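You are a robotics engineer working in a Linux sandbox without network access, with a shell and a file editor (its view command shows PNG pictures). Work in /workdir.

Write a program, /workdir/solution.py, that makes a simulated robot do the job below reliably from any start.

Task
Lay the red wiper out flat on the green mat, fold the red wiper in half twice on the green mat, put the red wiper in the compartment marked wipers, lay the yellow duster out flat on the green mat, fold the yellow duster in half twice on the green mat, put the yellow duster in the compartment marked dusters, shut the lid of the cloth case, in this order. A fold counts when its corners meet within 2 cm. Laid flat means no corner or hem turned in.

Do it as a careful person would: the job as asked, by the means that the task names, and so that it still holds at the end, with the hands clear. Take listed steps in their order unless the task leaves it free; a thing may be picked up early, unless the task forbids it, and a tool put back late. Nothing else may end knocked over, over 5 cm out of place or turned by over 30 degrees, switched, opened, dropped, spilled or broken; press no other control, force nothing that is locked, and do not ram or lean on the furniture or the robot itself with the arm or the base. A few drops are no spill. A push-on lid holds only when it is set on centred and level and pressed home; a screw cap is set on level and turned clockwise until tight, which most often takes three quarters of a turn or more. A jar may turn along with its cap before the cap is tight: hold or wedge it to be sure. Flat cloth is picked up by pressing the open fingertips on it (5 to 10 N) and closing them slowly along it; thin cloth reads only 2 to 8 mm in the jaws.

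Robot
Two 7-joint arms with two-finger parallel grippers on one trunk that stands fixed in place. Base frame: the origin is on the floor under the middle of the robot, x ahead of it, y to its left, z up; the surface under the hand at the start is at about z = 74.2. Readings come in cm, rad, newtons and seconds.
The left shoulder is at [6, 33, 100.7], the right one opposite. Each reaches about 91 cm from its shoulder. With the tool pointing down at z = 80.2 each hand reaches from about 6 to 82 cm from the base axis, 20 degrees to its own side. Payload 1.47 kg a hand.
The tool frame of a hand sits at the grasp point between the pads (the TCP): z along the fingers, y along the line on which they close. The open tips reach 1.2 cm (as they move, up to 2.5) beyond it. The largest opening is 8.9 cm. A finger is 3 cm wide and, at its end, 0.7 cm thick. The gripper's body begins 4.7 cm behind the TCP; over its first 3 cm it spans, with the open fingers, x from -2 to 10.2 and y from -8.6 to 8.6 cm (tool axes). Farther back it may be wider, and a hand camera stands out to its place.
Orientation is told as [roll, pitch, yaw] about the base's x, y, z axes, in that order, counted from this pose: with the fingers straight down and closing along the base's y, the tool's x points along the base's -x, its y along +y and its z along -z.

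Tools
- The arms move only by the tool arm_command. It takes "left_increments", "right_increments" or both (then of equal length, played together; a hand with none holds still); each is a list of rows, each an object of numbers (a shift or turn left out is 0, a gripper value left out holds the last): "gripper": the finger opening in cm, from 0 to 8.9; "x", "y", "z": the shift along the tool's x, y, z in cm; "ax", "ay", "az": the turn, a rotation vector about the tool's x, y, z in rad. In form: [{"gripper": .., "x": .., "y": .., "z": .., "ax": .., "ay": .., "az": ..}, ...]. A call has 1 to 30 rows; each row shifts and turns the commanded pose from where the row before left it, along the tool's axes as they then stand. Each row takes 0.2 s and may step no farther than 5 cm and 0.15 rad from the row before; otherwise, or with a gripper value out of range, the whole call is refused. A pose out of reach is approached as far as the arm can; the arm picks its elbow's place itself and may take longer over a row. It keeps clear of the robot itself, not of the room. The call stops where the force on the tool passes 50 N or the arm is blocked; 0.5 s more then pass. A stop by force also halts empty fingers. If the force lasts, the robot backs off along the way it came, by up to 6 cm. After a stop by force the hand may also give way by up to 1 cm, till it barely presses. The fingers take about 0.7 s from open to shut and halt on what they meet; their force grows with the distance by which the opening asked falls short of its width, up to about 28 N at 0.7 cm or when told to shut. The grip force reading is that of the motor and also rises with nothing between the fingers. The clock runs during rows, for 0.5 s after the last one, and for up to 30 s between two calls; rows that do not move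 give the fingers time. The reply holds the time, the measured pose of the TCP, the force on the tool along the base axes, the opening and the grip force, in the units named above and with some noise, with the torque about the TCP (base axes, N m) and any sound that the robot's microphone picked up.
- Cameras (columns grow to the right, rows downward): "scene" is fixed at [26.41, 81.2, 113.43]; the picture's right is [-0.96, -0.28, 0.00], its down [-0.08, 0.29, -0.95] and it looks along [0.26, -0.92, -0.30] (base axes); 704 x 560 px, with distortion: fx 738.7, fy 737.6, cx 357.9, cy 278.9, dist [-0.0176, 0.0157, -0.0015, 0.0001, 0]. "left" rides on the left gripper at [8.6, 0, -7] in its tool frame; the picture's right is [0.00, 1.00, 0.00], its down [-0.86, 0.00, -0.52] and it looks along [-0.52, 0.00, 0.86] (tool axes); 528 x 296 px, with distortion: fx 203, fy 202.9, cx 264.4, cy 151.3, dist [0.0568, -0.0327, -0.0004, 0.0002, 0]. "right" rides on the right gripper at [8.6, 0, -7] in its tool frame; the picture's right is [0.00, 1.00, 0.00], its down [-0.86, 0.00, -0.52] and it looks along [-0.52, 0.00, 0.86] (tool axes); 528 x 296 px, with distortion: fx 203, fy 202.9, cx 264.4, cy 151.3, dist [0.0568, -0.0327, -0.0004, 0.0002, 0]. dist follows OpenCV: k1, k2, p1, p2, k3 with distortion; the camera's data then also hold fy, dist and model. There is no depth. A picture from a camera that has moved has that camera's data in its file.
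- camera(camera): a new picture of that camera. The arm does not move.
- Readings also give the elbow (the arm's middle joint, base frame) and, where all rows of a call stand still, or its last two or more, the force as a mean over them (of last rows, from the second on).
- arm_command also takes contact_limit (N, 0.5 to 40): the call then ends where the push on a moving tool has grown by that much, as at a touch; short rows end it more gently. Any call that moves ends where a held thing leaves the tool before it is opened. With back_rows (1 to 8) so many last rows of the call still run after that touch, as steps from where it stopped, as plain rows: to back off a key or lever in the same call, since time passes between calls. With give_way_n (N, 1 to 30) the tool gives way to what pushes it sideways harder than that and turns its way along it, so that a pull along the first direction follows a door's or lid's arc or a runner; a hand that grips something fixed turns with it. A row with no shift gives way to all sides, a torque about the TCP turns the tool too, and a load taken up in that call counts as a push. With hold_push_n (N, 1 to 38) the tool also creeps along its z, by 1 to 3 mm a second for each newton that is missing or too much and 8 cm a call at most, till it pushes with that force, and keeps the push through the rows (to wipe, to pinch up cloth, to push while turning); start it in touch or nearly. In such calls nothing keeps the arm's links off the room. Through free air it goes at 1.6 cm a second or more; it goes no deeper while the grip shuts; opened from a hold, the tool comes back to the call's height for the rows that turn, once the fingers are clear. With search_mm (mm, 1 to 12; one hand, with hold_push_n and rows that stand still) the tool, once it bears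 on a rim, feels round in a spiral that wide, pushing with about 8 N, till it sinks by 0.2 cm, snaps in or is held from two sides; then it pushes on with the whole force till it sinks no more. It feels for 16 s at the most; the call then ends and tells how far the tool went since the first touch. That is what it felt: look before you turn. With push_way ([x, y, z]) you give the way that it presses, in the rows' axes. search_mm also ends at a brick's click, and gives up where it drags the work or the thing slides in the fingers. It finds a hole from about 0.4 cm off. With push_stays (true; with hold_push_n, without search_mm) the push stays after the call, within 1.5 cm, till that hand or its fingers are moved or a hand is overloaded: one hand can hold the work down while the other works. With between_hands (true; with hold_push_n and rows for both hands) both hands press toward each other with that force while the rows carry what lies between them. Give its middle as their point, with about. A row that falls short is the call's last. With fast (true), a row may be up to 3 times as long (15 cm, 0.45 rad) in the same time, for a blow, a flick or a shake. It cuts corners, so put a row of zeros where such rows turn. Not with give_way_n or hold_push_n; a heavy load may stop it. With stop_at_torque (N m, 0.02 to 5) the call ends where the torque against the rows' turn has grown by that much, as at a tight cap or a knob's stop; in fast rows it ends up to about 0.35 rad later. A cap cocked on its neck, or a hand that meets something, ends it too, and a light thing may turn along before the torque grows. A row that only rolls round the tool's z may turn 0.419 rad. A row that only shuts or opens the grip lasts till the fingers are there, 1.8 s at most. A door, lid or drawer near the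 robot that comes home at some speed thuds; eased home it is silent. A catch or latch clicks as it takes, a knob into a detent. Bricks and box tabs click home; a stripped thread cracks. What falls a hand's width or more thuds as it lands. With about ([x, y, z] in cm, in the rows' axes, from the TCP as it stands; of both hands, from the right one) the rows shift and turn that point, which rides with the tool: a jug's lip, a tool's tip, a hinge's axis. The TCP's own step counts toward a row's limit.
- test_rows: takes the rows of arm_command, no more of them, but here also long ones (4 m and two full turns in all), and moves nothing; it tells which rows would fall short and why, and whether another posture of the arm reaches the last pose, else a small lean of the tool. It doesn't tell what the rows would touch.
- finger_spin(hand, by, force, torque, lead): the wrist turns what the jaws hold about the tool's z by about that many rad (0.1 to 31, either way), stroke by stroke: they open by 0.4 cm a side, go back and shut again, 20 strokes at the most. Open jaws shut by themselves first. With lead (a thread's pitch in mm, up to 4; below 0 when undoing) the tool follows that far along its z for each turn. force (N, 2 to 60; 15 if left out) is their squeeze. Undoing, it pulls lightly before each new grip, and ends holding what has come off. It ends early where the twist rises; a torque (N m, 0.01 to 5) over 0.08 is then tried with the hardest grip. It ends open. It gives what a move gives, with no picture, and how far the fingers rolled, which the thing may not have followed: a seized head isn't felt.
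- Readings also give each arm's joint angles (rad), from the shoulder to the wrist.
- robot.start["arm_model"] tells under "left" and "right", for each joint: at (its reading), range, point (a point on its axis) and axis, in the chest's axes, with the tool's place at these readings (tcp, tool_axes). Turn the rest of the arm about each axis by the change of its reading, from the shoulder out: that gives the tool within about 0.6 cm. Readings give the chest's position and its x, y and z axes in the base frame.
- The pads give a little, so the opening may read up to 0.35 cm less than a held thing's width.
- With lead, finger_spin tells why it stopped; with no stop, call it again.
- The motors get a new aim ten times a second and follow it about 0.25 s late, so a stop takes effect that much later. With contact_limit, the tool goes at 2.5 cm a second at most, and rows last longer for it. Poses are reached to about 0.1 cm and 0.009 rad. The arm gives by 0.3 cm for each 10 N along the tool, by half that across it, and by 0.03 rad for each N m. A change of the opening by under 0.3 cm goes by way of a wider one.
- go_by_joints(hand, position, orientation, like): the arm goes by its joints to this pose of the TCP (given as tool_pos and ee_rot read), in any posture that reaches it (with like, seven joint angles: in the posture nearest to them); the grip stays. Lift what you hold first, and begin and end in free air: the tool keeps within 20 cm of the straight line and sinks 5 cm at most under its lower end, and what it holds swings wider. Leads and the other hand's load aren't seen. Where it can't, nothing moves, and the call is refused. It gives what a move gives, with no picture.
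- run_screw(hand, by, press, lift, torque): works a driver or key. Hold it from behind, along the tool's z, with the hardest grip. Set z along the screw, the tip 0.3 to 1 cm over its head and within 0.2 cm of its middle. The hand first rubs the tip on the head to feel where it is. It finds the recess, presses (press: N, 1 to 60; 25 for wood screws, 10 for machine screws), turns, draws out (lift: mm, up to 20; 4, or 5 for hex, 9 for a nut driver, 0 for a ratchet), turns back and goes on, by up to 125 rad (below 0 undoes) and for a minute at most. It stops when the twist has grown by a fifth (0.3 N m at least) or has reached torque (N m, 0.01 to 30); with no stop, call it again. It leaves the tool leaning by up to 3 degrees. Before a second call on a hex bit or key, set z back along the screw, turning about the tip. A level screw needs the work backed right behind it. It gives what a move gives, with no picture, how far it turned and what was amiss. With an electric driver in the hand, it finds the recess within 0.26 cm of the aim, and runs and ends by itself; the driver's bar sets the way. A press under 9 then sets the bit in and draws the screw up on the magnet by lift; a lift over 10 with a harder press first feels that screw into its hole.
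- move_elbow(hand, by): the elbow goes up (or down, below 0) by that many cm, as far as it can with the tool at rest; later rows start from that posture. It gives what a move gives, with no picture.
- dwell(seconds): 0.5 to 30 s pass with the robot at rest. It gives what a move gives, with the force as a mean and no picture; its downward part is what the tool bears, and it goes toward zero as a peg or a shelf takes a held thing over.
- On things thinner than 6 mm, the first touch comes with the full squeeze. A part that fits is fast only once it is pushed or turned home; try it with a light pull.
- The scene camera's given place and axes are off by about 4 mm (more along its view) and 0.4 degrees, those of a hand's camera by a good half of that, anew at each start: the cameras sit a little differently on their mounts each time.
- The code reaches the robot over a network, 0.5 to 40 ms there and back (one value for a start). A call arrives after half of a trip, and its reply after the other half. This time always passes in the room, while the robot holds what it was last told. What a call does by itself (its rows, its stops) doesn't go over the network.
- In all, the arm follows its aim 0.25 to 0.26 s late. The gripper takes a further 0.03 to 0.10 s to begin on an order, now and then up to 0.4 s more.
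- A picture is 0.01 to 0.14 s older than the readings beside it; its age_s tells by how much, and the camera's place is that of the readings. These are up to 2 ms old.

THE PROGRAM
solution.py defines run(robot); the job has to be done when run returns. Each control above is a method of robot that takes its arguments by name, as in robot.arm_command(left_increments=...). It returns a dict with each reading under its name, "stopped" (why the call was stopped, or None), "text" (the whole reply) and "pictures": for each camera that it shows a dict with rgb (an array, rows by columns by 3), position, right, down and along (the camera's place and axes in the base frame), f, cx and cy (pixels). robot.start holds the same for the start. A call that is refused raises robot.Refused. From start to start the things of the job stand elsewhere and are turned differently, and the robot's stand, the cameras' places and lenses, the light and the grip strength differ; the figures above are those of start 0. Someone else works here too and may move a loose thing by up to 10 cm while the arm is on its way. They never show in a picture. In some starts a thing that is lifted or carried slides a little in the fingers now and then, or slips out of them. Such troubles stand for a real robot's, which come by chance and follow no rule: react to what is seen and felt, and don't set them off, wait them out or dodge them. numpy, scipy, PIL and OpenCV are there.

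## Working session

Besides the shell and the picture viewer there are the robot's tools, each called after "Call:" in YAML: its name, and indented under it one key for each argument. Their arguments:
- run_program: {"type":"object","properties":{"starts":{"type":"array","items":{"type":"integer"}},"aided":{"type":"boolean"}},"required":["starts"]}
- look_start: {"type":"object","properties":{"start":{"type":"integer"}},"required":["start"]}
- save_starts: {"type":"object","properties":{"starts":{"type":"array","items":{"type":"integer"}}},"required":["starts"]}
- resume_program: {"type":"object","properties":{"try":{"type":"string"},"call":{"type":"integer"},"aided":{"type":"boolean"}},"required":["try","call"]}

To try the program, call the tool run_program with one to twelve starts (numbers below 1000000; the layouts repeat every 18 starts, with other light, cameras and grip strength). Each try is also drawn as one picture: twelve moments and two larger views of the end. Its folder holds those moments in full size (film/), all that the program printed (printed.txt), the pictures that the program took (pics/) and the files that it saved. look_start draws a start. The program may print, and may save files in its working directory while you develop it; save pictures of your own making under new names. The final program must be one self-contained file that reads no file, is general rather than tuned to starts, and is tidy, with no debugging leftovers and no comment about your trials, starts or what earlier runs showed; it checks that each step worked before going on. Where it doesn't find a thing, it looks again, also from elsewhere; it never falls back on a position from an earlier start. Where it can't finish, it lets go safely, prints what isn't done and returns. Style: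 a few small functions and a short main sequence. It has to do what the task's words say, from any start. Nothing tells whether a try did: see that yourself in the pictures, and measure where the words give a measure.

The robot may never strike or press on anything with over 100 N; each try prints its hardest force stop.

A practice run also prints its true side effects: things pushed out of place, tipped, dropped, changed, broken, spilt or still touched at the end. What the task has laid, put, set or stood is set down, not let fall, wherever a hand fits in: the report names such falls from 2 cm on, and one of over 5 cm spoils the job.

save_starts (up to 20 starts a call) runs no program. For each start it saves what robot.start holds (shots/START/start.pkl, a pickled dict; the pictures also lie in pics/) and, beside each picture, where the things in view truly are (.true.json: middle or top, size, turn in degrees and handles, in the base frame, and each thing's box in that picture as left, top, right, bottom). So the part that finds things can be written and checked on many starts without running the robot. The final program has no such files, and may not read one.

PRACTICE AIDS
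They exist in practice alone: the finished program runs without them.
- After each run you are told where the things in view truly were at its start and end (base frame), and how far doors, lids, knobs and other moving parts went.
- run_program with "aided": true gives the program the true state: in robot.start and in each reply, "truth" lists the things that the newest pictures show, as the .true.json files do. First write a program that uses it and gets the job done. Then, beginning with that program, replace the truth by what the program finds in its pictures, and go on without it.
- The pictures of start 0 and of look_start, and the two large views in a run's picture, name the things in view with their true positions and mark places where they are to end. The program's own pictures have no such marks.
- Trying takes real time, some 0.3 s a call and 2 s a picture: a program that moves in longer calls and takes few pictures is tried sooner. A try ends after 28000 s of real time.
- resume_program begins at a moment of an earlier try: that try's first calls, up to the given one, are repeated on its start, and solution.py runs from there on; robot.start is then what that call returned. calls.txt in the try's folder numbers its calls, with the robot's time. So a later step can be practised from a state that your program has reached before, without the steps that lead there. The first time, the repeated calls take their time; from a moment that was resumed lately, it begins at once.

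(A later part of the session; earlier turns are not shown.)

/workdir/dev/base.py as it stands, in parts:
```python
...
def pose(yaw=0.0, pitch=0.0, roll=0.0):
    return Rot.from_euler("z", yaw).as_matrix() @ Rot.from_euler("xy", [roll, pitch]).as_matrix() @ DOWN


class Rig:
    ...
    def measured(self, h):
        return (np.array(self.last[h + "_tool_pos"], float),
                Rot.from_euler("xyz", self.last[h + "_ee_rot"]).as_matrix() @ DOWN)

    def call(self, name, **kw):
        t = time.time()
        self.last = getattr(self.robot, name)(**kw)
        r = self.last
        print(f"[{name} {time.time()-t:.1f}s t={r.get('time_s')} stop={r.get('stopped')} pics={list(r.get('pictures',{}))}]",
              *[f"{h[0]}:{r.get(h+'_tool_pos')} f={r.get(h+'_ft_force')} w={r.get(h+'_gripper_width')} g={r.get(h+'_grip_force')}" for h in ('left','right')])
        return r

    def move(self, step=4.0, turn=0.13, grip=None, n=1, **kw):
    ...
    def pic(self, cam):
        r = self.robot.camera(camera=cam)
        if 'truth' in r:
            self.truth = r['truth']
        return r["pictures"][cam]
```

Call:
run_program:
  starts: [2]
  aided: true

```text
start 2: the program ran to its end; ended at 17 s after 9 calls; force stops 0; side effects: wc lid is still touched; wc wiper is still touched; picture: runs/002_start2/film.png
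truly, at the start (base frame, cm): red wiper middle [30.3, 44.1, 76.2]; green mat top [43.8, 11.0, 74.2], turned -90.0 degrees; compartment marked wipers top [43.7, -28.5, 74.4], turned -106.0 degrees; yellow duster middle [58.2, 44.0, 76.0]; compartment marked dusters top [61.9, -33.7, 74.4], turned -106.0 degrees; cloth case middle [52.8, -31.1, 76.2], turned -106.0 degrees
truly, at the end (base frame, cm): red wiper middle [45.2, 14.5, 106.8]; green mat top [43.8, 11.0, 74.2], turned -90.0 degrees; yellow duster middle [58.2, 44.0, 76.0]; cloth case middle [52.8, -31.1, 76.2], turned -106.0 degrees; cloth case lid middle [49.1, -44.0, 88.7], turned to 109.6 degrees (shut 0.0, open 110.0)
truly, parts that move: cloth case lid turns from 0 (shut) to 110 (open) degrees: 109.6 at the start, 109.6 to 109.6 on the way, 109.6 at the end
, -0.873]
chest position: [-0.01, -0.02, 100.7]
chest axes: [[1.0, 0.0, 0.0001], [0.0, 1.0, 0.0002], [-0.0001, -0.0002, 1.0]]
stopped in row 9 (left hand): the force on the tool changed by as much as was asked; the commanded pose now lies on the row's line, as far along as the tool got
[arm_command 12.8s t=9.7 stop=None pics=[]] l:[30.51, 44.34, 77.0] f=[0.7, -0.1, 10.3] w=0.87 g=27.6 r:[46.16, 2.93, 100.88] f=[0.1, 0.8, 0.2] w=8.91 g=0.0
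time_s: 9.7
left_tool_pos: [30.51, 44.34, 77.0]
left_ee_rot: [0.005, -0.01, 0.003]
left_ft_force: [0.7, -0.1, 10.3]
left_mean force: [-0.09, -0.33, 8.23]
left_torque: [-0.02, -0.08, 0.03]
left_gripper_width: 0.87
left_grip_force: 27.6
left_joint angles: [-0.862, -0.227, 0.513, 2.957, 0.295, 0.387, 2.512]
left_elbow: [6.71, 29.72, 130.39]
right_tool_pos: [46.16, 2.93, 100.88]
right_ee_rot: [0.0, 0.0, 0.0]
right_ft_force: [0.1, 0.8, 0.2]
right_mean force: [-0.27, 0.02, -0.01]
right_torque: [-0.05, -0.01, 0.0]
right_gripper_width: 8.91
right_grip_force: 0.0
right_joint angles: [0.593, 0.215, 0.154, 1.658, -0.035, 1.272, -2.388]
right_elbow: [14.82, -26.03, 128.2]
left joints allow a turn about the tool's z of: [6.283, -0.873]
chest position: [-0.01, -0.01, 100.7]
chest axes: [[1.0, 0.0, 0.0001], [0.0, 1.0, 0.0001], [-0.0001, -0.0001, 1.0]]
[arm_command 22.5s t=12.8 stop=None pics=[]] l:[45.45, 14.82, 111.87] f=[-0.4, -0.3, 1.1] w=0.62 g=19.8 r:[46.17, 2.94, 100.87] f=[-0.4, 0.0, 0.1] w=8.91 g=0.1
[arm_command 24.5s t=17.1 stop=stopped in row 12 (right hand): the arm was blocked (forearm on something outside); the commanded pose is now the measured one pics=[]] l:[45.38, 14.81, 111.83] f=[-0.1, -0.7, -1.4] w=0.62 g=20.0 r:[45.12, -12.88, 97.64] f=[-0.1, 0.0, 0.3] w=8.91 g=0.1
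[{'name': 'red wiper', 'centre': [45.2, 14.5, 106.8], 'corners': [[36.1, 16.5, 108.2], [38.5, 10.1, 104.0], [51.6, 9.8, 105.2], [51.5, 18.5, 102.8]], 'top_z': 113.5}, {'name': 'green mat', 'top': [43.8, 11.0, 74.2], 'size': [42.0, 42.5], 'yaw': -90.0}, {'name': 'yellow duster', 'centre': [58.2, 44.0, 76.0], 'corners': [[55.3, 55.3, 74.1], [50.3, 36.0, 74.1], [63.1, 37.4, 74.5], [63.2, 58.1, 74.1]], 'top_z': 79.8}, {'name': 'cloth case', 'centre': [52.8, -31.1, 76.2], 'size': [19.4, 38.4, 4.5], 'yaw': -106.0, 'tilt': 0, 'foot_top_z': [74.0, 78.5]}, {'name': 'cloth case lid', 'centre': [49.1, -44.0, 88.7], 'handles': [[48.2, -47.2, 97.9]], 'moves': 'turns', 'axis': [0.96, -0.27, 0.0], 'pivot': [50.1, -40.6, 78.7], 'now': 109.6, 'shut_open': [0.0, 110.0]}]
```

```bash
cd /workdir; ls -R runs/002_start2 | head -50; cut -c1-260 runs/002_start2/printed.txt | grep -v '^left_\|^right_\|^chest' | head -40; cat runs/002_start2/calls.txt | cut -c1-200
```

```text
runs/002_start2:
calls.txt
film
film.png
pics
printed.txt
solution.py

runs/002_start2/film:
00_0s.png
01_0s.png
02_8s.png
03_8s.png
04_8s.png
05_13s.png
06_13s.png
07_17s.png
08_17s.png
09_17s.png
10_17s.png
11_17s.png

runs/002_start2/pics:
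000_left.json
000_left.png
000_right.json
000_right.png
000_scene.json
000_scene.png
002_left.json
002_left.png
010_scene.json
010_scene.png
011_right.json
011_right.png
/workdir/runs/002_start2 ['.link', 'solution.py', 'printed.txt', 'pics'] True
<class 'list'> [{'name': 'red wiper', 'centre': [30.3, 44.1, 76.2], 'corners': [[26.9, 51.3, 75.5], [26.4, 36.4, 74.7], [38.4, 38.8, 75.8], [34.9, 57.7, 74.9]], 'top_z': 83.2}, {'name': 'green mat', 'top': [43.8, 11.0, 74.2], 'size': [42.0, 42.5], 'yaw': -90.0
[arm_command 1.4s t=1.8 stop=None pics=[]] l:[27.13, 44.19, 97.2] f=[-0.3, 0.0, 0.1] w=8.89 g=0.0 r:[46.18, 2.93, 100.87] f=[-0.4, 0.6, -0.3] w=8.91 g=0.0
time_s: 1.8
left joints allow a turn about the tool's z of: [6.283, -1.745]
['stopped', 'text', 'time_s', 'left_tool_pos', 'left_ee_rot', 'left_ft_force', 'left_torque', 'left_gripper_width', 'left_grip_force', 'left_joint angles', 'left_elbow', 'right_tool_pos', 'right_ee_rot', 'right_ft_force', 'right_torque', 'right_gripper_width',
pic 0.9691057205200195 [{'name': 'red wiper', 'centre': [30.3, 44.1, 76.2], 'corners': [[26.9, 51.3, 75.5], [26.4, 36.4, 74.7], [38.4, 38.8, 75.8], [34.9, 57.7, 74.9]], 'top_z': 83.2}, {'name': 'green mat', 'top': [43.8, 11.0, 74.2], 'size': [42.0, 42.5], 'yaw
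[arm_command 1.5s t=3.2 stop=None pics=[]] l:[30.38, 44.1, 84.33] f=[-0.6, 0.1, 0.3] w=5.98 g=0.1 r:[46.17, 2.95, 100.86] f=[0.5, 0.0, -0.1] w=8.91 g=0.0
[arm_command 12.0s t=7.7 stop=stopped in row 9 (left hand): the force on the tool changed by as much as was asked; the commanded pose now lies on the row's line, as far along as the tool got pics=[]] l:[30.31, 44.21, 76.65] f=[-0.1, 0.0, 1.0] w=5.98 g=0.0 r:[4
time_s: 7.7
left joints allow a turn about the tool's z of: [6.283, -0.873]
stopped in row 9 (left hand): the force on the tool changed by as much as was asked; the commanded pose now lies on the row's line, as far along as the tool got
[arm_command 12.8s t=9.7 stop=None pics=[]] l:[30.51, 44.34, 77.0] f=[0.7, -0.1, 10.3] w=0.87 g=27.6 r:[46.16, 2.93, 100.88] f=[0.1, 0.8, 0.2] w=8.91 g=0.0
time_s: 9.7
left joints allow a turn about the tool's z of: [6.283, -0.873]
[arm_command 22.5s t=12.8 stop=None pics=[]] l:[45.45, 14.82, 111.87] f=[-0.4, -0.3, 1.1] w=0.62 g=19.8 r:[46.17, 2.94, 100.87] f=[-0.4, 0.0, 0.1] w=8.91 g=0.1
[arm_command 24.5s t=17.1 stop=stopped in row 12 (right hand): the arm was blocked (forearm on something outside); the commanded pose is now the measured one pics=[]] l:[45.38, 14.81, 111.83] f=[-0.1, -0.7, -1.4] w=0.62 g=20.0 r:[45.12, -12.88, 97.64] f=[-0.1,
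[{'name': 'red wiper', 'centre': [45.2, 14.5, 106.8], 'corners': [[36.1, 16.5, 108.2], [38.5, 10.1, 104.0], [51.6, 9.8, 105.2], [51.5, 18.5, 102.8]], 'top_z': 113.5}, {'name': 'green mat', 'top': [43.8, 11.0, 74.2], 'size': [42.0, 42.5], 'yaw': -90.0}, {'name'
1 1.8 s arm_command
2 1.8 s camera
3 3.2 s arm_command
4 7.7 s arm_command
5 9.7 s arm_command
6 12.8 s arm_command
7 17.1 s arm_command
8 17.2 s camera
9 17.2 s camera
```

View /workdir/runs/002_start2/film.png

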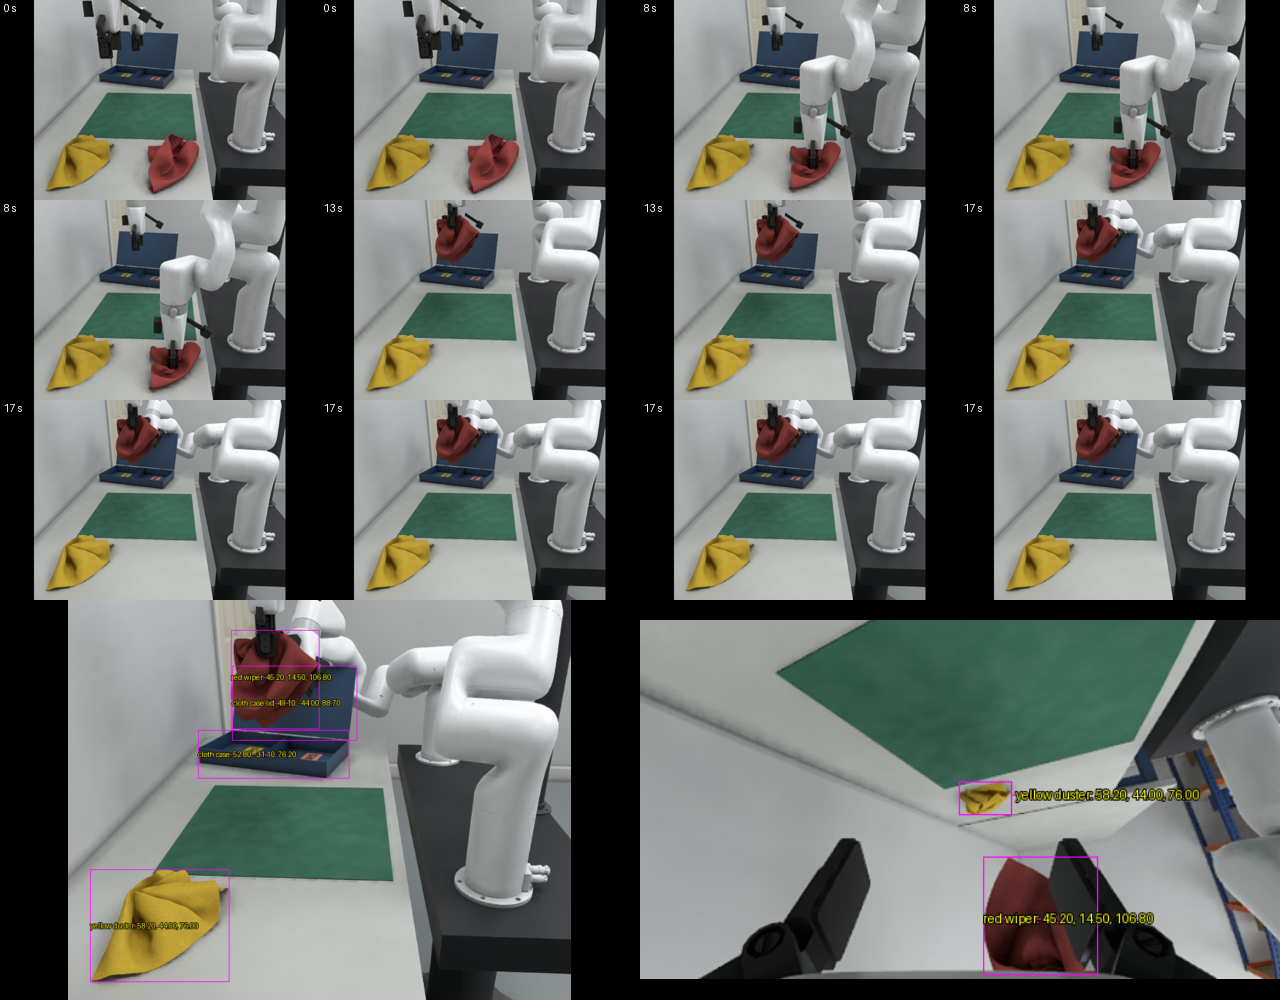

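```bash
cd /workdir; which gcc g++ cc clang; python3 -c "import numba" ; python3 -c "import matplotlib; print('mpl')"; python3 -c "import skimage"; python3 -c "import sklearn"; python3 --version
sed -i 's/\*\[f"{h\[0\]}:.*/*[f"{h[0]}:{r.get(h+'"'"'_tool_pos'"'"')} fz={r.get(h+'"'"'_ft_force'"'"')[2]} w={r.get(h+'"'"'_gripper_width'"'"')}" for h in ("left","right")])/; s/ pics={list(r.get(.pictures.,{}))}//; s/stop={r.get(.stopped.)}/stop={str(r.get("stopped"))[:70]}/' dev/base.py; sed -i "s/str(r.get(\"stopped\"))/str(r.get('stopped'))/" dev/base.py
cat > dev/e2.py <<'E'
def run(robot):
    t0=time.time(); print('start', time.strftime('%X'))
    g = Rig(robot)
    T = {t['name']:t for t in robot.start['truth']}
    name = 'red wiper' if int(os.getcwd().split('start')[-1]) in (2,11) else 'yellow duster'
    cl = T[name]; mat=np.array(T['green mat']['top'])
    c = np.array(cl['centre']); tip = np.array(max(cl['corners'], key=lambda p:p[1]))
    u = (tip-c)[:2]; u/=np.linalg.norm(u)
    p = tip[:2]-2.5*u
    yaw = np.arctan2(u[1],u[0])
    g.move(left=([*p, 82], pose(yaw)), grip=4.0, step=5, turn=0.15)
    g.pic('left')
    g.move(left=([*p, 77.3], None))
    g.call('arm_command', left_increments=[{}]*3+[{'gripper':3},{'gripper':2},{'gripper':1},{'gripper':0}], hold_push_n=6)
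    g.aim['left']=(g.measured('left')[0], g.aim['left'][1])
    g.pic('left')
    g.move(left=([mat[0], mat[1]+10, 121], pose(np.pi/2)), step=5)
    g.pic('scene'); print([t for t in g.truth if t['name']==name])
    g.move(left=([mat[0], mat[1]-12, 117], None), step=5)
    g.move(left=([mat[0], mat[1]+30, 79], None), step=4)
    g.move(right=([mat[0], mat[1]+3, 101], pose(np.pi/2*0,0.5)), step=5)
    g.pic('scene');g.pic('right'); print([t for t in g.truth if t['name']==name])
    print('end', time.strftime('%X'), time.time()-t0)
E
cat dev/base.py dev/e2.py > solution.py; python3 -m py_compile solution.py
```

```text
Python 3.13.15
which: no gcc in (/usr/local/sbin:/usr/local/bin:/usr/sbin:/usr/bin:/sbin:/bin)
which: no g++ in (/usr/local/sbin:/usr/local/bin:/usr/sbin:/usr/bin:/sbin:/bin)
which: no cc in (/usr/local/sbin:/usr/local/bin:/usr/sbin:/usr/bin:/sbin:/bin)
which: no clang in (/usr/local/sbin:/usr/local/bin:/usr/sbin:/usr/bin:/sbin:/bin)
Traceback (most recent call last):
  File "<string>", line 1, in <module>
    import numba
ModuleNotFoundError: No module named 'numba'
Traceback (most recent call last):
  File "<string>", line 1, in <module>
    import matplotlib; print('mpl')
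    ^^^^^^^^^^^^^^^^^
ModuleNotFoundError: No module named 'matplotlib'
Traceback (most recent call last):
  File "<string>", line 1, in <module>
    import skimage
ModuleNotFoundError: No module named 'skimage'
Traceback (most recent call last):
  File "<string>", line 1, in <module>
    import sklearn
ModuleNotFoundError: No module named 'sklearn'
```

Call:
run_program:
  starts: [2,11,14,13]
  aided: true

```text
start 2: the program ran to its end; ended at 12 s after 12 calls; force stops 0; side effects: wc wiper is still touched; picture: runs/003_start2/film.png
truly, at the start (base frame, cm): red wiper middle [30.3, 44.1, 76.2]; green mat top [43.8, 11.0, 74.2], turned -90.0 degrees; compartment marked wipers top [43.7, -28.5, 74.4], turned -106.0 degrees; yellow duster middle [58.2, 44.0, 76.0]; compartment marked dusters top [61.9, -33.7, 74.4], turned -106.0 degrees; cloth case middle [52.8, -31.1, 76.2], turned -106.0 degrees
truly, at the end (base frame, cm): red wiper middle [37.5, 36.6, 82.2]; green mat top [43.8, 11.0, 74.2], turned -90.0 degrees; compartment marked wipers top [43.7, -28.5, 74.4], turned -106.0 degrees; yellow duster middle [58.2, 44.0, 76.0]; compartment marked dusters top [61.9, -33.7, 74.4], turned -106.0 degrees
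start 00:29:49
[arm_command 2.3s t=2.5 stop=None] l:[34.06, 55.5, 82.09] fz=0.1 w=3.96 r:[46.17, 2.94, 100.86] fz=-0.1 w=8.91
[arm_command 1.7s t=3.5 stop=None] l:[34.13, 55.5, 77.44] fz=-0.4 w=3.96 r:[46.17, 2.94, 100.87] fz=-0.2 w=8.91
[arm_command 9.7s t=6.8 stop=None] l:[34.16, 55.54, 76.7] fz=5.3 w=0.07 r:[46.17, 2.93, 100.88] fz=0.1 w=8.91
[arm_command 7.6s t=8.8 stop=None] l:[39.2, 37.46, 99.64] fz=0.0 w=0.13 r:[46.18, 2.93, 100.87] fz=0.0 w=8.91
[{'name': 'red wiper', 'centre': [37.5, 35.9, 82.9], 'corners': [[28.4, 37.1, 74.3], [42.9, 27.2, 77.6], [44.8, 31.4, 81.6], [29.3, 42.2, 75.4]], 'top_z': 97.6}]
[arm_command 1.8s t=9.6 stop=None] l:[39.14, 37.24, 99.66] fz=0.5 w=0.13 r:[46.18, 2.94, 100.87] fz=-0.5 w=8.91
[arm_command 2.0s t=10.3 stop=None] l:[39.32, 38.74, 98.66] fz=-0.1 w=0.13 r:[46.18, 2.94, 100.87] fz=0.3 w=8.91
[arm_command 3.2s t=11.7 stop=None] l:[39.3, 38.75, 98.67] fz=-0.2 w=0.13 r:[44.6, 9.74, 100.87] fz=-0.3 w=8.91
[{'name': 'red wiper', 'centre': [37.5, 36.6, 82.2], 'corners': [[28.5, 37.2, 74.5], [44.0, 28.4, 76.8], [45.8, 32.4, 81.0], [32.9, 43.5, 76.7]], 'top_z': 96.7}]
end 00:30:24 34.695353746414185

start 11: the program ran to its end; ended at 23 s after 12 calls; force stops 0; side effects: wc wiper is still touched; picture: runs/003_start11/film.png
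truly, at the start (base frame, cm): red wiper middle [35.8, 28.7, 76.1]; green mat top [48.8, -4.0, 74.2], turned -90.0 degrees; compartment marked wipers top [67.3, -46.3, 74.4], turned 86.0 degrees; yellow duster middle [61.2, 28.0, 75.9]; compartment marked dusters top [48.3, -45.0, 74.4], turned 86.0 degrees; cloth case lid middle [58.8, -32.2, 88.7], turned to 110.0 degrees (shut 0.0, open 110.0); cloth case middle [57.8, -45.7, 76.2], turned 86.0 degrees
truly, at the end (base frame, cm): red wiper middle [48.6, 23.1, 75.9]; green mat top [48.8, -4.0, 74.2], turned -90.0 degrees; compartment marked wipers top [67.3, -46.3, 74.4], turned 86.0 degrees; yellow duster middle [61.3, 28.3, 75.8]; compartment marked dusters top [48.3, -45.0, 74.4], turned 86.0 degrees; cloth case lid middle [58.8, -32.2, 88.7], turned to 110.0 degrees (shut 0.0, open 110.0)
truly, parts that move: cloth case lid turns from 0 (shut) to 110 (open) degrees: 110 at the start, 110 to 110 on the way, 110 at the end
start 00:29:49
[arm_command 1.5s t=2.2 stop=None] l:[40.95, 39.83, 82.0] fz=0.5 w=3.96 r:[43.51, -15.84, 102.9] fz=-0.2 w=8.9
[arm_command 1.8s t=3.3 stop=None] l:[40.95, 39.92, 77.27] fz=-0.4 w=3.96 r:[43.5, -15.85, 102.9] fz=0.0 w=8.9
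[arm_command 22.7s t=10.9 stop=None] l:[41.07, 39.96, 76.69] fz=8.2 w=0.31 r:[43.5, -15.85, 102.91] fz=0.7 w=8.9
[arm_command 11.8s t=14.2 stop=None] l:[48.72, 6.06, 120.74] fz=0.2 w=0.31 r:[43.52, -15.87, 102.89] fz=-0.5 w=8.9
[{'name': 'red wiper', 'centre': [48.7, 1.2, 106.1], 'corners': [[42.4, 6.3, 99.7], [53.2, -7.1, 95.2], [56.3, -5.1, 97.1], [48.5, 8.5, 115.9]], 'top_z': 120.1}]
[arm_command 4.7s t=15.9 stop=None] l:[48.49, -3.83, 118.85] fz=-0.2 w=0.31 r:[43.5, -15.86, 102.89] fz=0.0 w=8.9
[arm_command 18.0s t=20.6 stop=None] l:[48.82, 38.2, 80.93] fz=-0.8 w=0.29 r:[43.51, -15.87, 102.89] fz=0.0 w=8.9
[arm_command 7.3s t=22.7 stop=None] l:[48.81, 38.19, 80.92] fz=-0.8 w=0.29 r:[49.0, -1.08, 101.11] fz=1.3 w=8.9
[{'name': 'red wiper', 'centre': [48.6, 23.1, 75.9], 'corners': [[37.4, 20.4, 75.6], [49.0, 6.1, 75.3], [58.9, 13.4, 75.4], [48.4, 40.4, 75.8]], 'top_z': 80.9}]
end 00:31:04 74.55504298210144

start 14: the program ran to its end; ended at 23 s after 12 calls; force stops 0; side effects: none; picture: runs/003_start14/film.png
truly, at the start (base frame, cm): red wiper middle [40.0, 35.6, 76.2]; green mat top [53.7, 1.0, 74.2], turned -90.0 degrees; compartment marked wipers top [73.5, -45.7, 74.4], turned 72.0 degrees; yellow duster middle [67.6, 38.7, 75.8]; compartment marked dusters top [55.4, -39.9, 74.4], turned 72.0 degrees; cloth case lid middle [68.5, -29.9, 88.7], turned to 110.0 degrees (shut 0.0, open 110.0)
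truly, at the end (base frame, cm): red wiper middle [40.0, 35.6, 76.2]; green mat top [53.7, 1.0, 74.2], turned -90.0 degrees; compartment marked wipers top [73.5, -45.7, 74.4], turned 72.0 degrees; yellow duster middle [67.4, 38.8, 75.8]; compartment marked dusters top [55.4, -39.9, 74.4], turned 72.0 degrees; cloth case lid middle [68.5, -29.9, 88.7], turned to 110.0 degrees (shut 0.0, open 110.0)
truly, parts that move: cloth case lid turns from 0 (shut) to 110 (open) degrees: 110 at the start, 110 to 110 on the way, 110 at the end
start 00:29:49
[arm_command 2.3s t=3.3 stop=None] l:[71.75, 50.07, 82.12] fz=0.1 w=3.95 r:[44.95, -11.0, 103.69] fz=-0.4 w=8.89
[arm_command 1.6s t=4.3 stop=None] l:[71.74, 49.96, 77.33] fz=-0.7 w=3.95 r:[44.95, -10.99, 103.68] fz=-0.8 w=8.89
[arm_command 19.4s t=11.8 stop=None] l:[71.92, 49.97, 76.66] fz=5.3 w=0.0 r:[44.94, -11.01, 103.69] fz=0.2 w=8.89
[arm_command 5.0s t=15.9 stop=None] l:[53.16, 11.0, 120.59] fz=0.5 w=0.0 r:[44.95, -10.99, 103.68] fz=0.6 w=8.89
[{'name': 'yellow duster', 'centre': [67.4, 38.8, 75.8], 'corners': [[64.4, 48.4, 74.2], [62.4, 29.8, 74.4], [70.0, 29.8, 74.1], [73.9, 50.5, 74.6]], 'top_z': 79.1}]
[arm_command 2.2s t=17.6 stop=None] l:[53.46, 2.43, 118.73] fz=0.2 w=0.0 r:[44.94, -11.01, 103.68] fz=-0.8 w=8.89
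[arm_command 4.0s t=21.4 stop=None] l:[53.8, 44.21, 80.86] fz=0.8 w=0.0 r:[44.95, -11.01, 103.68] fz=0.1 w=8.89
[arm_command 2.7s t=23.1 stop=None] l:[53.83, 44.24, 80.84] fz=-0.1 w=0.0 r:[52.45, 1.91, 101.27] fz=-0.1 w=8.89
[{'name': 'yellow duster', 'centre': [67.4, 38.8, 75.8], 'corners': [[64.4, 48.4, 74.2], [62.4, 29.8, 74.4], [70.0, 29.8, 74.1], [73.9, 50.5, 74.6]], 'top_z': 79.1}]
end 00:30:33 43.32177710533142

start 13: the program ran to its end; ended at 21 s after 12 calls; force stops 0; side effects: wc duster is still touched; picture: runs/003_start13/film.png
truly, at the start (base frame, cm): red wiper middle [46.0, 31.0, 76.0]; green mat top [58.8, -4.0, 74.2], turned -90.0 degrees; compartment marked wipers top [62.7, -48.6, 74.5], turned 7.0 degrees; yellow duster middle [68.6, 36.2, 75.8]; compartment marked dusters top [60.4, -29.7, 74.6], turned 7.0 degrees; cloth case lid middle [75.0, -37.6, 88.8], turned to 110.0 degrees (shut 0.0, open 110.0); cloth case middle [61.5, -39.2, 76.4], turned 7.0 degrees
truly, at the end (base frame, cm): red wiper middle [46.0, 31.0, 75.9]; green mat top [58.8, -4.0, 74.2], turned -90.0 degrees; compartment marked wipers top [62.7, -48.6, 74.5], turned 7.0 degrees; yellow duster middle [60.7, 35.7, 74.9]; compartment marked dusters top [60.4, -29.7, 74.6], turned 7.0 degrees; cloth case lid middle [75.0, -37.6, 88.8], turned to 110.0 degrees (shut 0.0, open 110.0)
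truly, parts that move: cloth case lid turns from 0 (shut) to 110 (open) degrees: 110 at the start, 110 to 110 on the way, 110 at the end
start 00:29:50
[arm_command 1.9s t=2.6 stop=None] l:[71.93, 47.47, 82.27] fz=0.6 w=4.02 r:[44.91, -11.17, 104.57] fz=-0.1 w=8.89
[arm_command 1.5s t=3.5 stop=None] l:[71.75, 47.63, 77.3] fz=0.3 w=4.02 r:[44.91, -11.16, 104.57] fz=0.9 w=8.89
[arm_command 21.5s t=11.1 stop=None] l:[71.93, 47.6, 76.72] fz=6.4 w=0.26 r:[44.9, -11.16, 104.57] fz=-0.1 w=8.89
[arm_command 10.9s t=14.5 stop=None] l:[59.87, 10.06, 116.36] fz=-1.6 w=0.23 r:[44.92, -11.17, 104.57] fz=0.1 w=8.89
[{'name': 'yellow duster', 'centre': [60.0, 10.6, 95.7], 'corners': [[56.0, 3.0, 87.3], [60.0, 3.1, 87.0], [64.5, 15.6, 85.6], [60.0, 19.4, 84.0]], 'top_z': 114.9}]
[arm_command 2.2s t=15.4 stop=None] l:[59.69, 9.09, 116.03] fz=-0.8 w=0.23 r:[44.93, -11.17, 104.56] fz=0.1 w=8.89
[arm_command 13.4s t=19.3 stop=None] l:[60.82, 50.92, 78.0] fz=0.9 w=0.23 r:[44.92, -11.15, 104.56] fz=0.8 w=8.89
[arm_command 4.8s t=20.9 stop=None] l:[60.85, 50.85, 78.01] fz=0.5 w=0.23 r:[55.72, -3.14, 101.67] fz=-0.4 w=8.89
[{'name': 'yellow duster', 'centre': [60.7, 35.7, 74.9], 'corners': [[59.5, 52.0, 74.2], [53.2, 25.8, 74.4], [67.3, 20.7, 74.4], [60.9, 52.9, 76.4]], 'top_z': 76.7}]
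end 00:30:53 63.5647234916687
```

```bash
cd /workdir; ls runs; grep -H '^start\|^end' runs/*/printed.txt
```

```text
002_start2
003_start11
003_start13
003_start14
003_start2
runs/003_start11/printed.txt:start 00:29:49
runs/003_start11/printed.txt:end 00:31:04 74.55504298210144
runs/003_start13/printed.txt:start 00:29:50
runs/003_start13/printed.txt:end 00:30:53 63.5647234916687
runs/003_start14/printed.txt:start 00:29:49
runs/003_start14/printed.txt:end 00:30:33 43.32177710533142
runs/003_start2/printed.txt:start 00:29:49
runs/003_start2/printed.txt:end 00:30:24 34.695353746414185
```

```bash
cd /workdir; cat > dev/mont.py <<'E'
import sys, glob
from PIL import Image, ImageDraw
def mont(files, out, cols=3, w=528):
    ims=[Image.open(f).convert('RGB') for f in files]
    ims=[i.resize((w,int(i.height*w/i.width)),Image.LANCZOS) for i in ims]
    rows=[ims[i:i+cols] for i in range(0,len(ims),cols)]
    H=[max(i.height for i in r) for r in rows]
    W=Image.new('RGB',(cols*w,sum(H))); k=0
    for j,r in enumerate(rows):
        for i,im in enumerate(r):
            W.paste(im,(i*w,sum(H[:j]))); ImageDraw.Draw(W).text((i*w+3,sum(H[:j])+3),files[k].replace('runs/','').replace('pics/',''),fill='cyan'); k+=1
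    W.save(out)
if __name__=='__main__':
    cols=int(sys.argv[1]); w=int(sys.argv[2])
    mont(sys.argv[3:],'dev/m.png',cols,w)
E
ls runs/003_start11/pics/*.png; python3 dev/mont.py 5 380 $(for s in 11 13 14; do ls runs/003_start$s/pics/*.png | grep -v 000_; done)
```

```text
runs/003_start11/pics/000_left.png
runs/003_start11/pics/000_right.png
runs/003_start11/pics/000_scene.png
runs/003_start11/pics/002_left.png
runs/003_start11/pics/006_left.png
runs/003_start11/pics/008_scene.png
runs/003_start11/pics/013_scene.png
runs/003_start11/pics/014_right.png
```

View /workdir/dev/m.png

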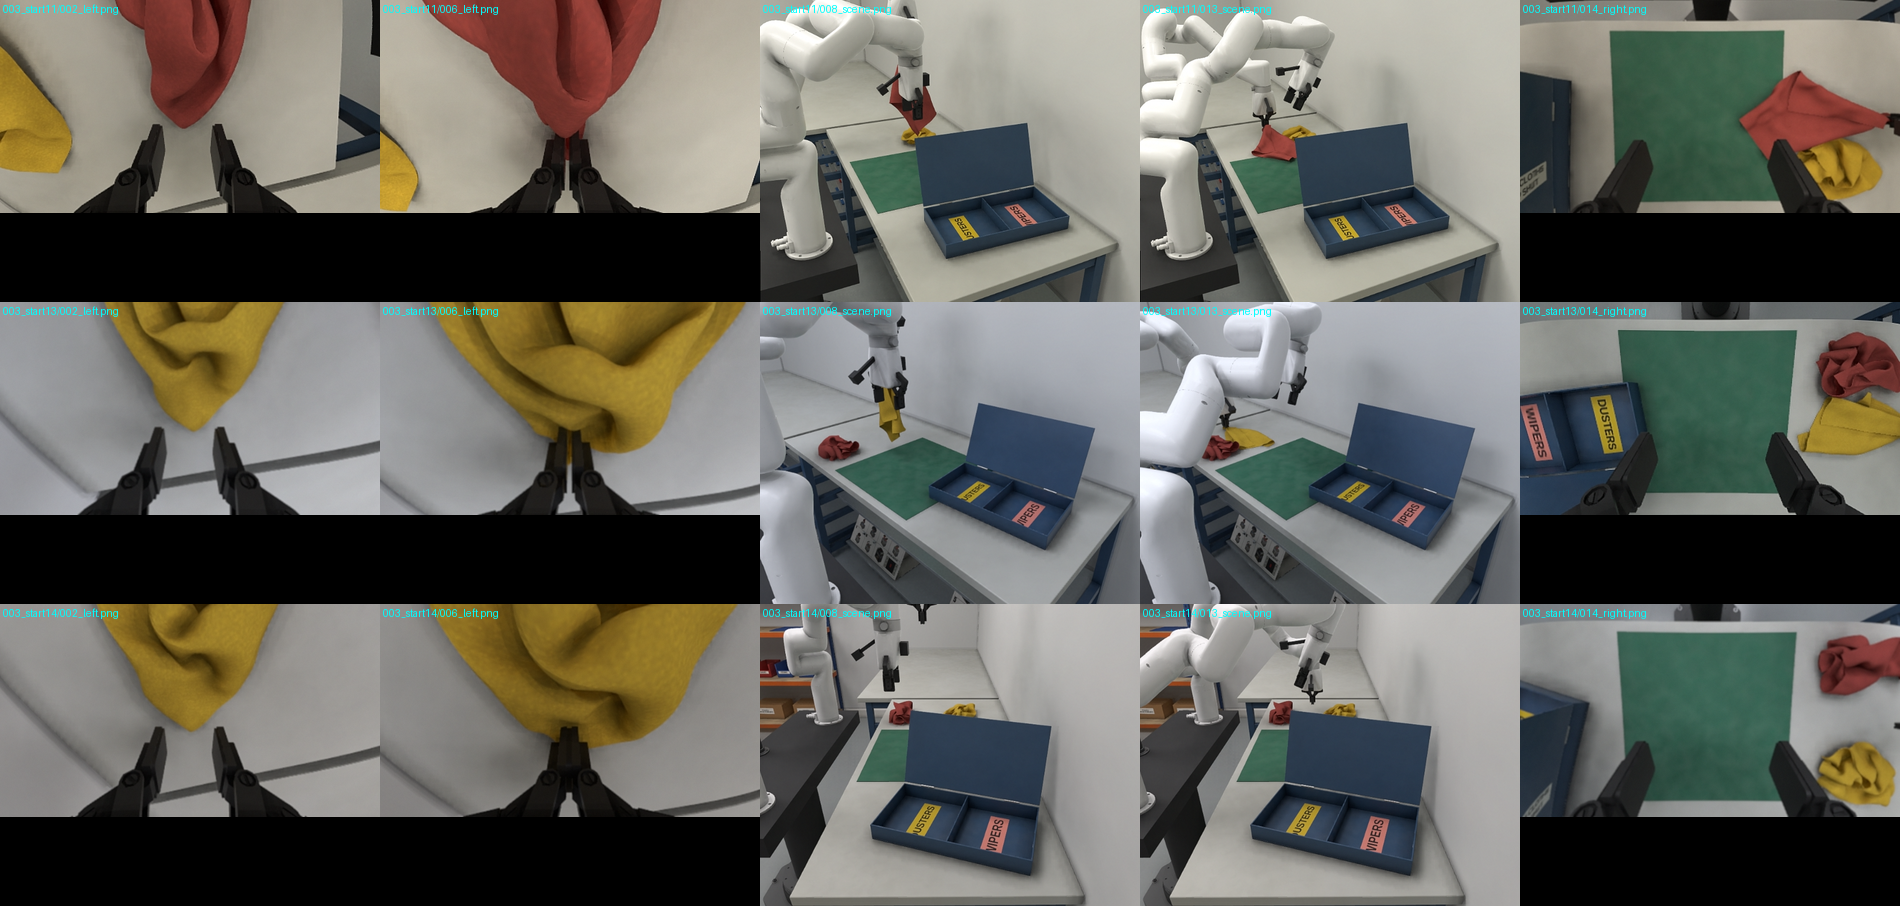

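```bash
cd /workdir; cat > dev/kin.py <<'E'
import pickle, numpy as np
from scipy.spatial.transform import Rotation as Rot
np.set_printoptions(precision=2,suppress=True,linewidth=200)
def fk(m,q):
    R=np.eye(3); t=np.zeros(3); P=[];A=[]
    for p,a,d in zip(np.array(m['point']),np.array(m['axis']),q-np.array(m['at'])):
        P.append(R@p+t);A.append(R@a)
        Ri=Rot.from_rotvec(a/np.linalg.norm(a)*d).as_matrix()
        t=R@(p-Ri@p)+t; R=R@Ri
    return R@m['tcp']+t, R@np.array(m['tool_axes']).T, np.array(P),np.array(A)
if __name__=='__main__':
    for s in range(18):
        st=pickle.load(open(f'shots/{s}/start.pkl','rb'))
        print(s,np.array(st['left_joint angles']),np.array(st['right_joint angles']), np.array(st['left_elbow']),np.array(st['right_elbow']), st['arm_model']['left']['point'][0], st['arm_model']['right']['point'][0])
    for h in ('left','right'):
        p,R,P,A=fk(st['arm_model'][h],np.zeros(7)); print(h,p,R,P,A,sep='\n')
E
python3 dev/kin.py
```

```text
0 [ 0.92 -0.37 -0.46  2.02 -0.16  1.45 -2.63] [ 0.94 -0.17 -0.43  2.08 -0.08  1.22 -2.6 ] [  4.22  39.31 129.93] [  7.46 -34.44 130.59] [6.0, 33.0, 0.0] [6.0, -33.0, 0.0]
1 [ 0.65 -0.38 -0.27  2.1  -0.1   1.41 -2.72] [ 1.45 -0.37 -0.87  2.07 -0.29  1.33 -2.46] [  1.86  37.91 129.9 ] [  8.92 -40.84 129.03] [6.0, 33.0, 0.0] [6.0, -33.0, 0.0]
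2 [-1.46 -0.45  0.99  1.93  0.38  1.48  2.59] [ 0.59  0.21  0.15  1.66 -0.03  1.27 -2.39] [  9.1   22.44 128.31] [ 14.82 -26.03 128.2 ] [6.0, 33.0, 0.0] [6.0, -33.0, 0.0]
3 [ 1.59 -0.5  -1.18  2.1  -0.48  1.27 -2.53] [ 1.48 -0.44 -0.87  2.03 -0.34  1.42 -2.43] [ 10.97  45.04 127.52] [  9.11 -42.61 128.87] [6.0, 33.0, 0.0] [6.0, -33.0, 0.0]
4 [ 0.68 -0.27 -0.26  2.21 -0.07  1.19 -2.69] [ 1.43 -0.46 -0.89  2.2  -0.37  1.26 -2.43] [  4.36  36.23 130.05] [  8.88 -43.58 128.28] [6.0, 33.0, 0.0] [6.0, -33.0, 0.0]
5 [ 0.67 -0.36 -0.28  2.22 -0.1   1.27 -2.71] [ 1.49 -0.4  -0.89  2.01 -0.31  1.4  -2.44] [  2.48  37.78 130.14] [  9.29 -41.59 128.72] [6.0, 33.0, 0.0] [6.0, -33.0, 0.0]
6 [ 0.66 -0.34 -0.26  2.06 -0.09  1.42 -2.71] [ 1.04 -0.4  -0.37  2.05 -0.14  1.47 -2.43] [  2.64  37.23 130.09] [  4.14 -39.96 129.58] [6.0, 33.0, 0.0] [6.0, -33.0, 0.0]
7 [ 1.65 -0.45 -1.21  2.06 -0.44  1.28 -2.53] [ 1.45 -0.35 -0.87  2.05 -0.28  1.33 -2.46] [ 11.74  43.96 127.89] [  9.17 -40.09 129.39] [6.0, 33.0, 0.0] [6.0, -33.0, 0.0]
8 [ 1.2  -0.43 -0.7   2.17 -0.28  1.32 -2.52] [ 0.8  -0.14 -0.28  1.99 -0.04  1.28 -2.61] [  6.06  42.36 129.14] [  7.92 -33.61 130.69] [6.0, 33.0, 0.0] [6.0, -33.0, 0.0]
9 [ 1.16 -0.35 -0.78  1.98 -0.25  1.42 -2.69] [ 0.96 -0.19 -0.45  2.03 -0.09  1.29 -2.6 ] [  6.46  40.68 129.41] [  7.1  -34.96 130.43] [6.0, 33.0, 0.0] [6.0, -33.0, 0.0]
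10 [ 1.76 -0.78 -1.42  1.85 -0.77  1.48 -2.65] [ 0.41  0.1   0.24  1.89 -0.02  1.16 -2.48] [ 14.67  51.61 122.08] [ 12.6  -28.92 129.24] [6.0, 33.0, 0.0] [6.0, -33.0, 0.0]
11 [-1.42  0.85  1.86  1.99 -0.81  1.5  -2.49] [ 1.45 -0.38 -0.88  2.09 -0.3   1.31 -2.46] [ 14.23  53.19 120.96] [  9.03 -41.08 129.33] [6.0, 33.0, 0.0] [6.0, -33.0, 0.0]
12 [ 1.42 -0.81 -0.79  2.17 -0.55  1.6  -2.34] [ 0.47 -0.04  0.09  1.9   0.    1.28 -2.58] [  7.07  52.25 123.29] [  9.22 -30.58 129.88] [6.0, 33.0, 0.0] [6.0, -33.0, 0.0]
13 [ 0.68 -0.3  -0.25  2.06 -0.07  1.37 -2.69] [ 0.62 -0.11 -0.1   1.94 -0.01  1.31 -2.62] [  4.23  36.36 130.03] [  8.07 -32.21 130.3 ] [6.0, 33.0, 0.0] [6.0, -33.0, 0.0]
14 [ 0.93 -0.67 -0.52  2.18 -0.31  1.57 -2.63] [ 0.6  -0.11 -0.09  1.96 -0.01  1.29 -2.62] [ -0.78  46.18 126.49] [  7.92 -32.28 130.49] [6.0, 33.0, 0.0] [6.0, -33.0, 0.0]
15 [ 0.64 -0.24 -0.21  2.18 -0.05  1.2  -2.68] [ 1.43 -0.48 -0.86  2.15 -0.37  1.33 -2.43] [  4.82  35.02 130.47] [  8.58 -43.93 128.13] [6.0, 33.0, 0.0] [6.0, -33.0, 0.0]
16 [ 0.66 -0.37 -0.28  2.25 -0.11  1.25 -2.72] [ 1.46 -0.29 -0.86  1.97 -0.23  1.37 -2.48] [  1.93  38.06 129.77] [  9.09 -38.52 129.72] [6.0, 33.0, 0.0] [6.0, -33.0, 0.0]
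17 [ 0.95 -0.18 -0.67  2.08 -0.12  1.21 -2.81] [ 1.49 -0.41 -0.88  2.   -0.31  1.42 -2.44] [  7.96  35.86 130.43] [  9.42 -41.95 128.77] [6.0, 33.0, 0.0] [6.0, -33.0, 0.0]
left
[-4.1  33.   88.24]
[[-1. -0.  0.]
 [ 0. -1.  0.]
 [ 0.  0.  1.]]
[[ 6.   33.    0.  ]
 [ 6.   33.    0.  ]
 [ 6.   33.   29.3 ]
 [11.24 33.   29.3 ]
 [ 3.49 33.   63.55]
 [ 3.49 33.   63.55]
 [-4.11 33.   73.26]]
[[ 0.  0. -1.]
 [-0.  1.  0.]
 [-0. -0. -1.]
 [-0.  1. -0.]
 [-0. -0. -1.]
 [-0.  1. -0.]
 [-0. -0. -1.]]
right
[ -4.08 -33.    88.23]
[[-1. -0.  0.]
 [ 0. -1. -0.]
 [ 0. -0.  1.]]
[[  6.   -33.     0.  ]
 [  6.   -33.     0.  ]
 [  6.01 -33.    29.3 ]
 [ 11.26 -33.    29.3 ]
 [  3.52 -33.    63.56]
 [  3.52 -33.    63.56]
 [ -4.08 -33.    73.25]]
[[ 0.  0.  1.]
 [-0.  1.  0.]
 [ 0.  0.  1.]
 [ 0.  1.  0.]
 [ 0.  0.  1.]
 [ 0.  1. -0.]
 [ 0. -0.  1.]]
```

```bash
cd /workdir
cat > dev/v0.py <<'E'
import pickle, numpy as np, cv2, json
def project(p,X):
    d=X-p['position']; z=d@p['along']; x=d@p['right']/z; y=d@p['down']/z
    k1,k2,p1,p2,k3=p['dist']; r2=x*x+y*y; s=1+k1*r2+k2*r2**2+k3*r2**3
    u=p['f']*(x*s+2*p1*x*y+p2*(r2+2*x*x))+p['cx']; v=p['fy']*(y*s+p1*(r2+2*y*y)+2*p2*x*y)+p['cy']
    bad=(z<1)|(r2>2.6); u[bad]=-9;v[bad]=-9
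    return u,v
tiles=[]
for s in [0,6,9,13,14,11,2,4]:
    st=pickle.load(open(f'shots/{s}/start.pkl','rb'))
    th={t['name']:t for c in ('left','right','scene') for t in json.load(open(f'shots/{s}/pics/000_{c}.true.json'))['things']}
    m=th['green mat']['top']
    X,Y=np.meshgrid(m[0]+np.arange(50,-40,-.3),m[1]+np.arange(85,-85,-.3),indexing='ij')
    P=np.stack([X,Y,X*0+74],-1); out=np.zeros(X.shape+(3,),np.uint8)
    for c in ('scene','right','left'):
        p=st['pictures'][c]; u,v=project(p,P)
        im=cv2.remap(p['rgb'],u.astype('f'),v.astype('f'),1)
        ok=im.sum(-1)>0
        out[ok]=im[ok]
    for k in range(-80,90,10): cv2.line(out,(int((85-k)/.3),0),(int((85-k)/.3),8 if k else 25),(255,0,255))
    for k in range(-40,50,10): cv2.line(out,(0,int((50-k)/.3)),(8 if k else 25,int((50-k)/.3)),(255,0,255))
    tiles.append(out)
cv2.imwrite('dev/m.png',np.vstack([np.hstack(tiles[i:i+2]) for i in range(0,8,2)])[...,::-1])
E
python3 dev/v0.py
```

```text
(no output)
```

View /workdir/dev/m.png

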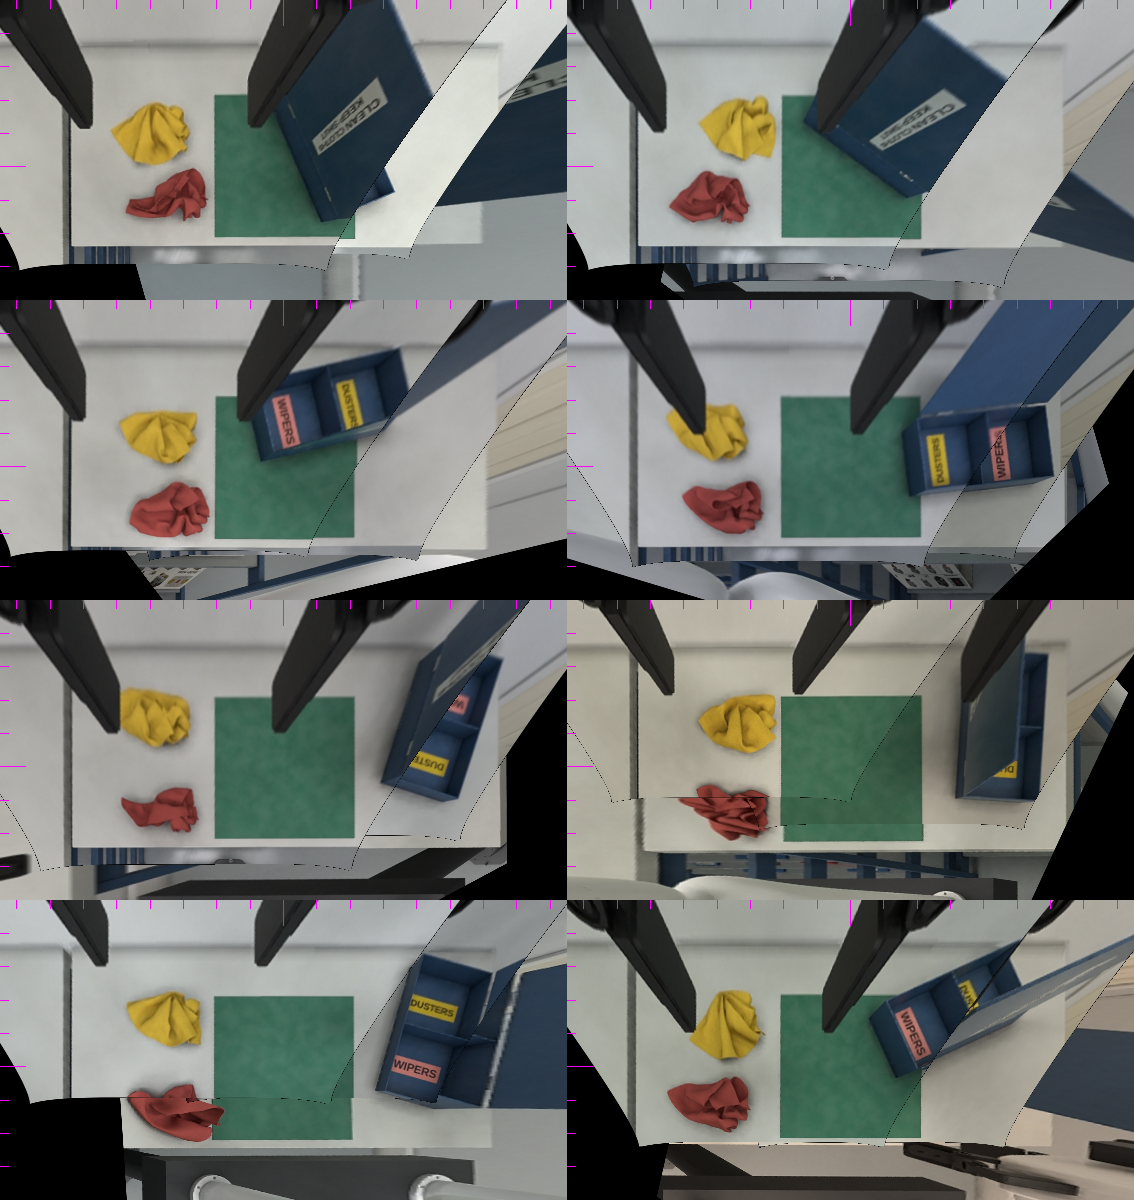

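```bash
cd /workdir; cat > dev/v1.py <<'E'
import pickle, numpy as np, cv2
out=np.zeros((600,800,3),np.float32); cnt=np.zeros((600,800))
for s in range(18):
    st=pickle.load(open(f'shots/{s}/start.pkl','rb'))
    for c in ('left','right'):
        im=cv2.GaussianBlur(st['pictures'][c]['rgb'],(3,3),0).astype(float).reshape(-1,3)+4
        u=((np.log(im[:,0]/im[:,1])+1.6)*250).astype(int).clip(0,799); v=((0.8-np.log(im[:,2]/im[:,1]))*200).astype(int).clip(0,599)
        np.add.at(out,(v,u),im); np.add.at(cnt,(v,u),1)
img=(out/np.maximum(cnt,1)[...,None]*1.3).clip(0,255).astype(np.uint8); img[cnt<8]=255
for k in np.arange(-1.5,1.6,.25): x=int((k+1.6)*250); cv2.line(img,(x,0),(x,599),(200,200,200)); cv2.putText(img,f'{k:.2f}',(x,595),0,.35,(0,0,0))
for k in np.arange(-2,.8,.25): y=int((.8-k)*200); cv2.line(img,(0,y),(799,y),(200,200,200)); cv2.putText(img,f'{k:.2f}',(0,y),0,.35,(0,0,0))
cv2.imwrite('dev/m.png',img[...,::-1])
E
python3 dev/v1.py
```

```text
(no output)
```

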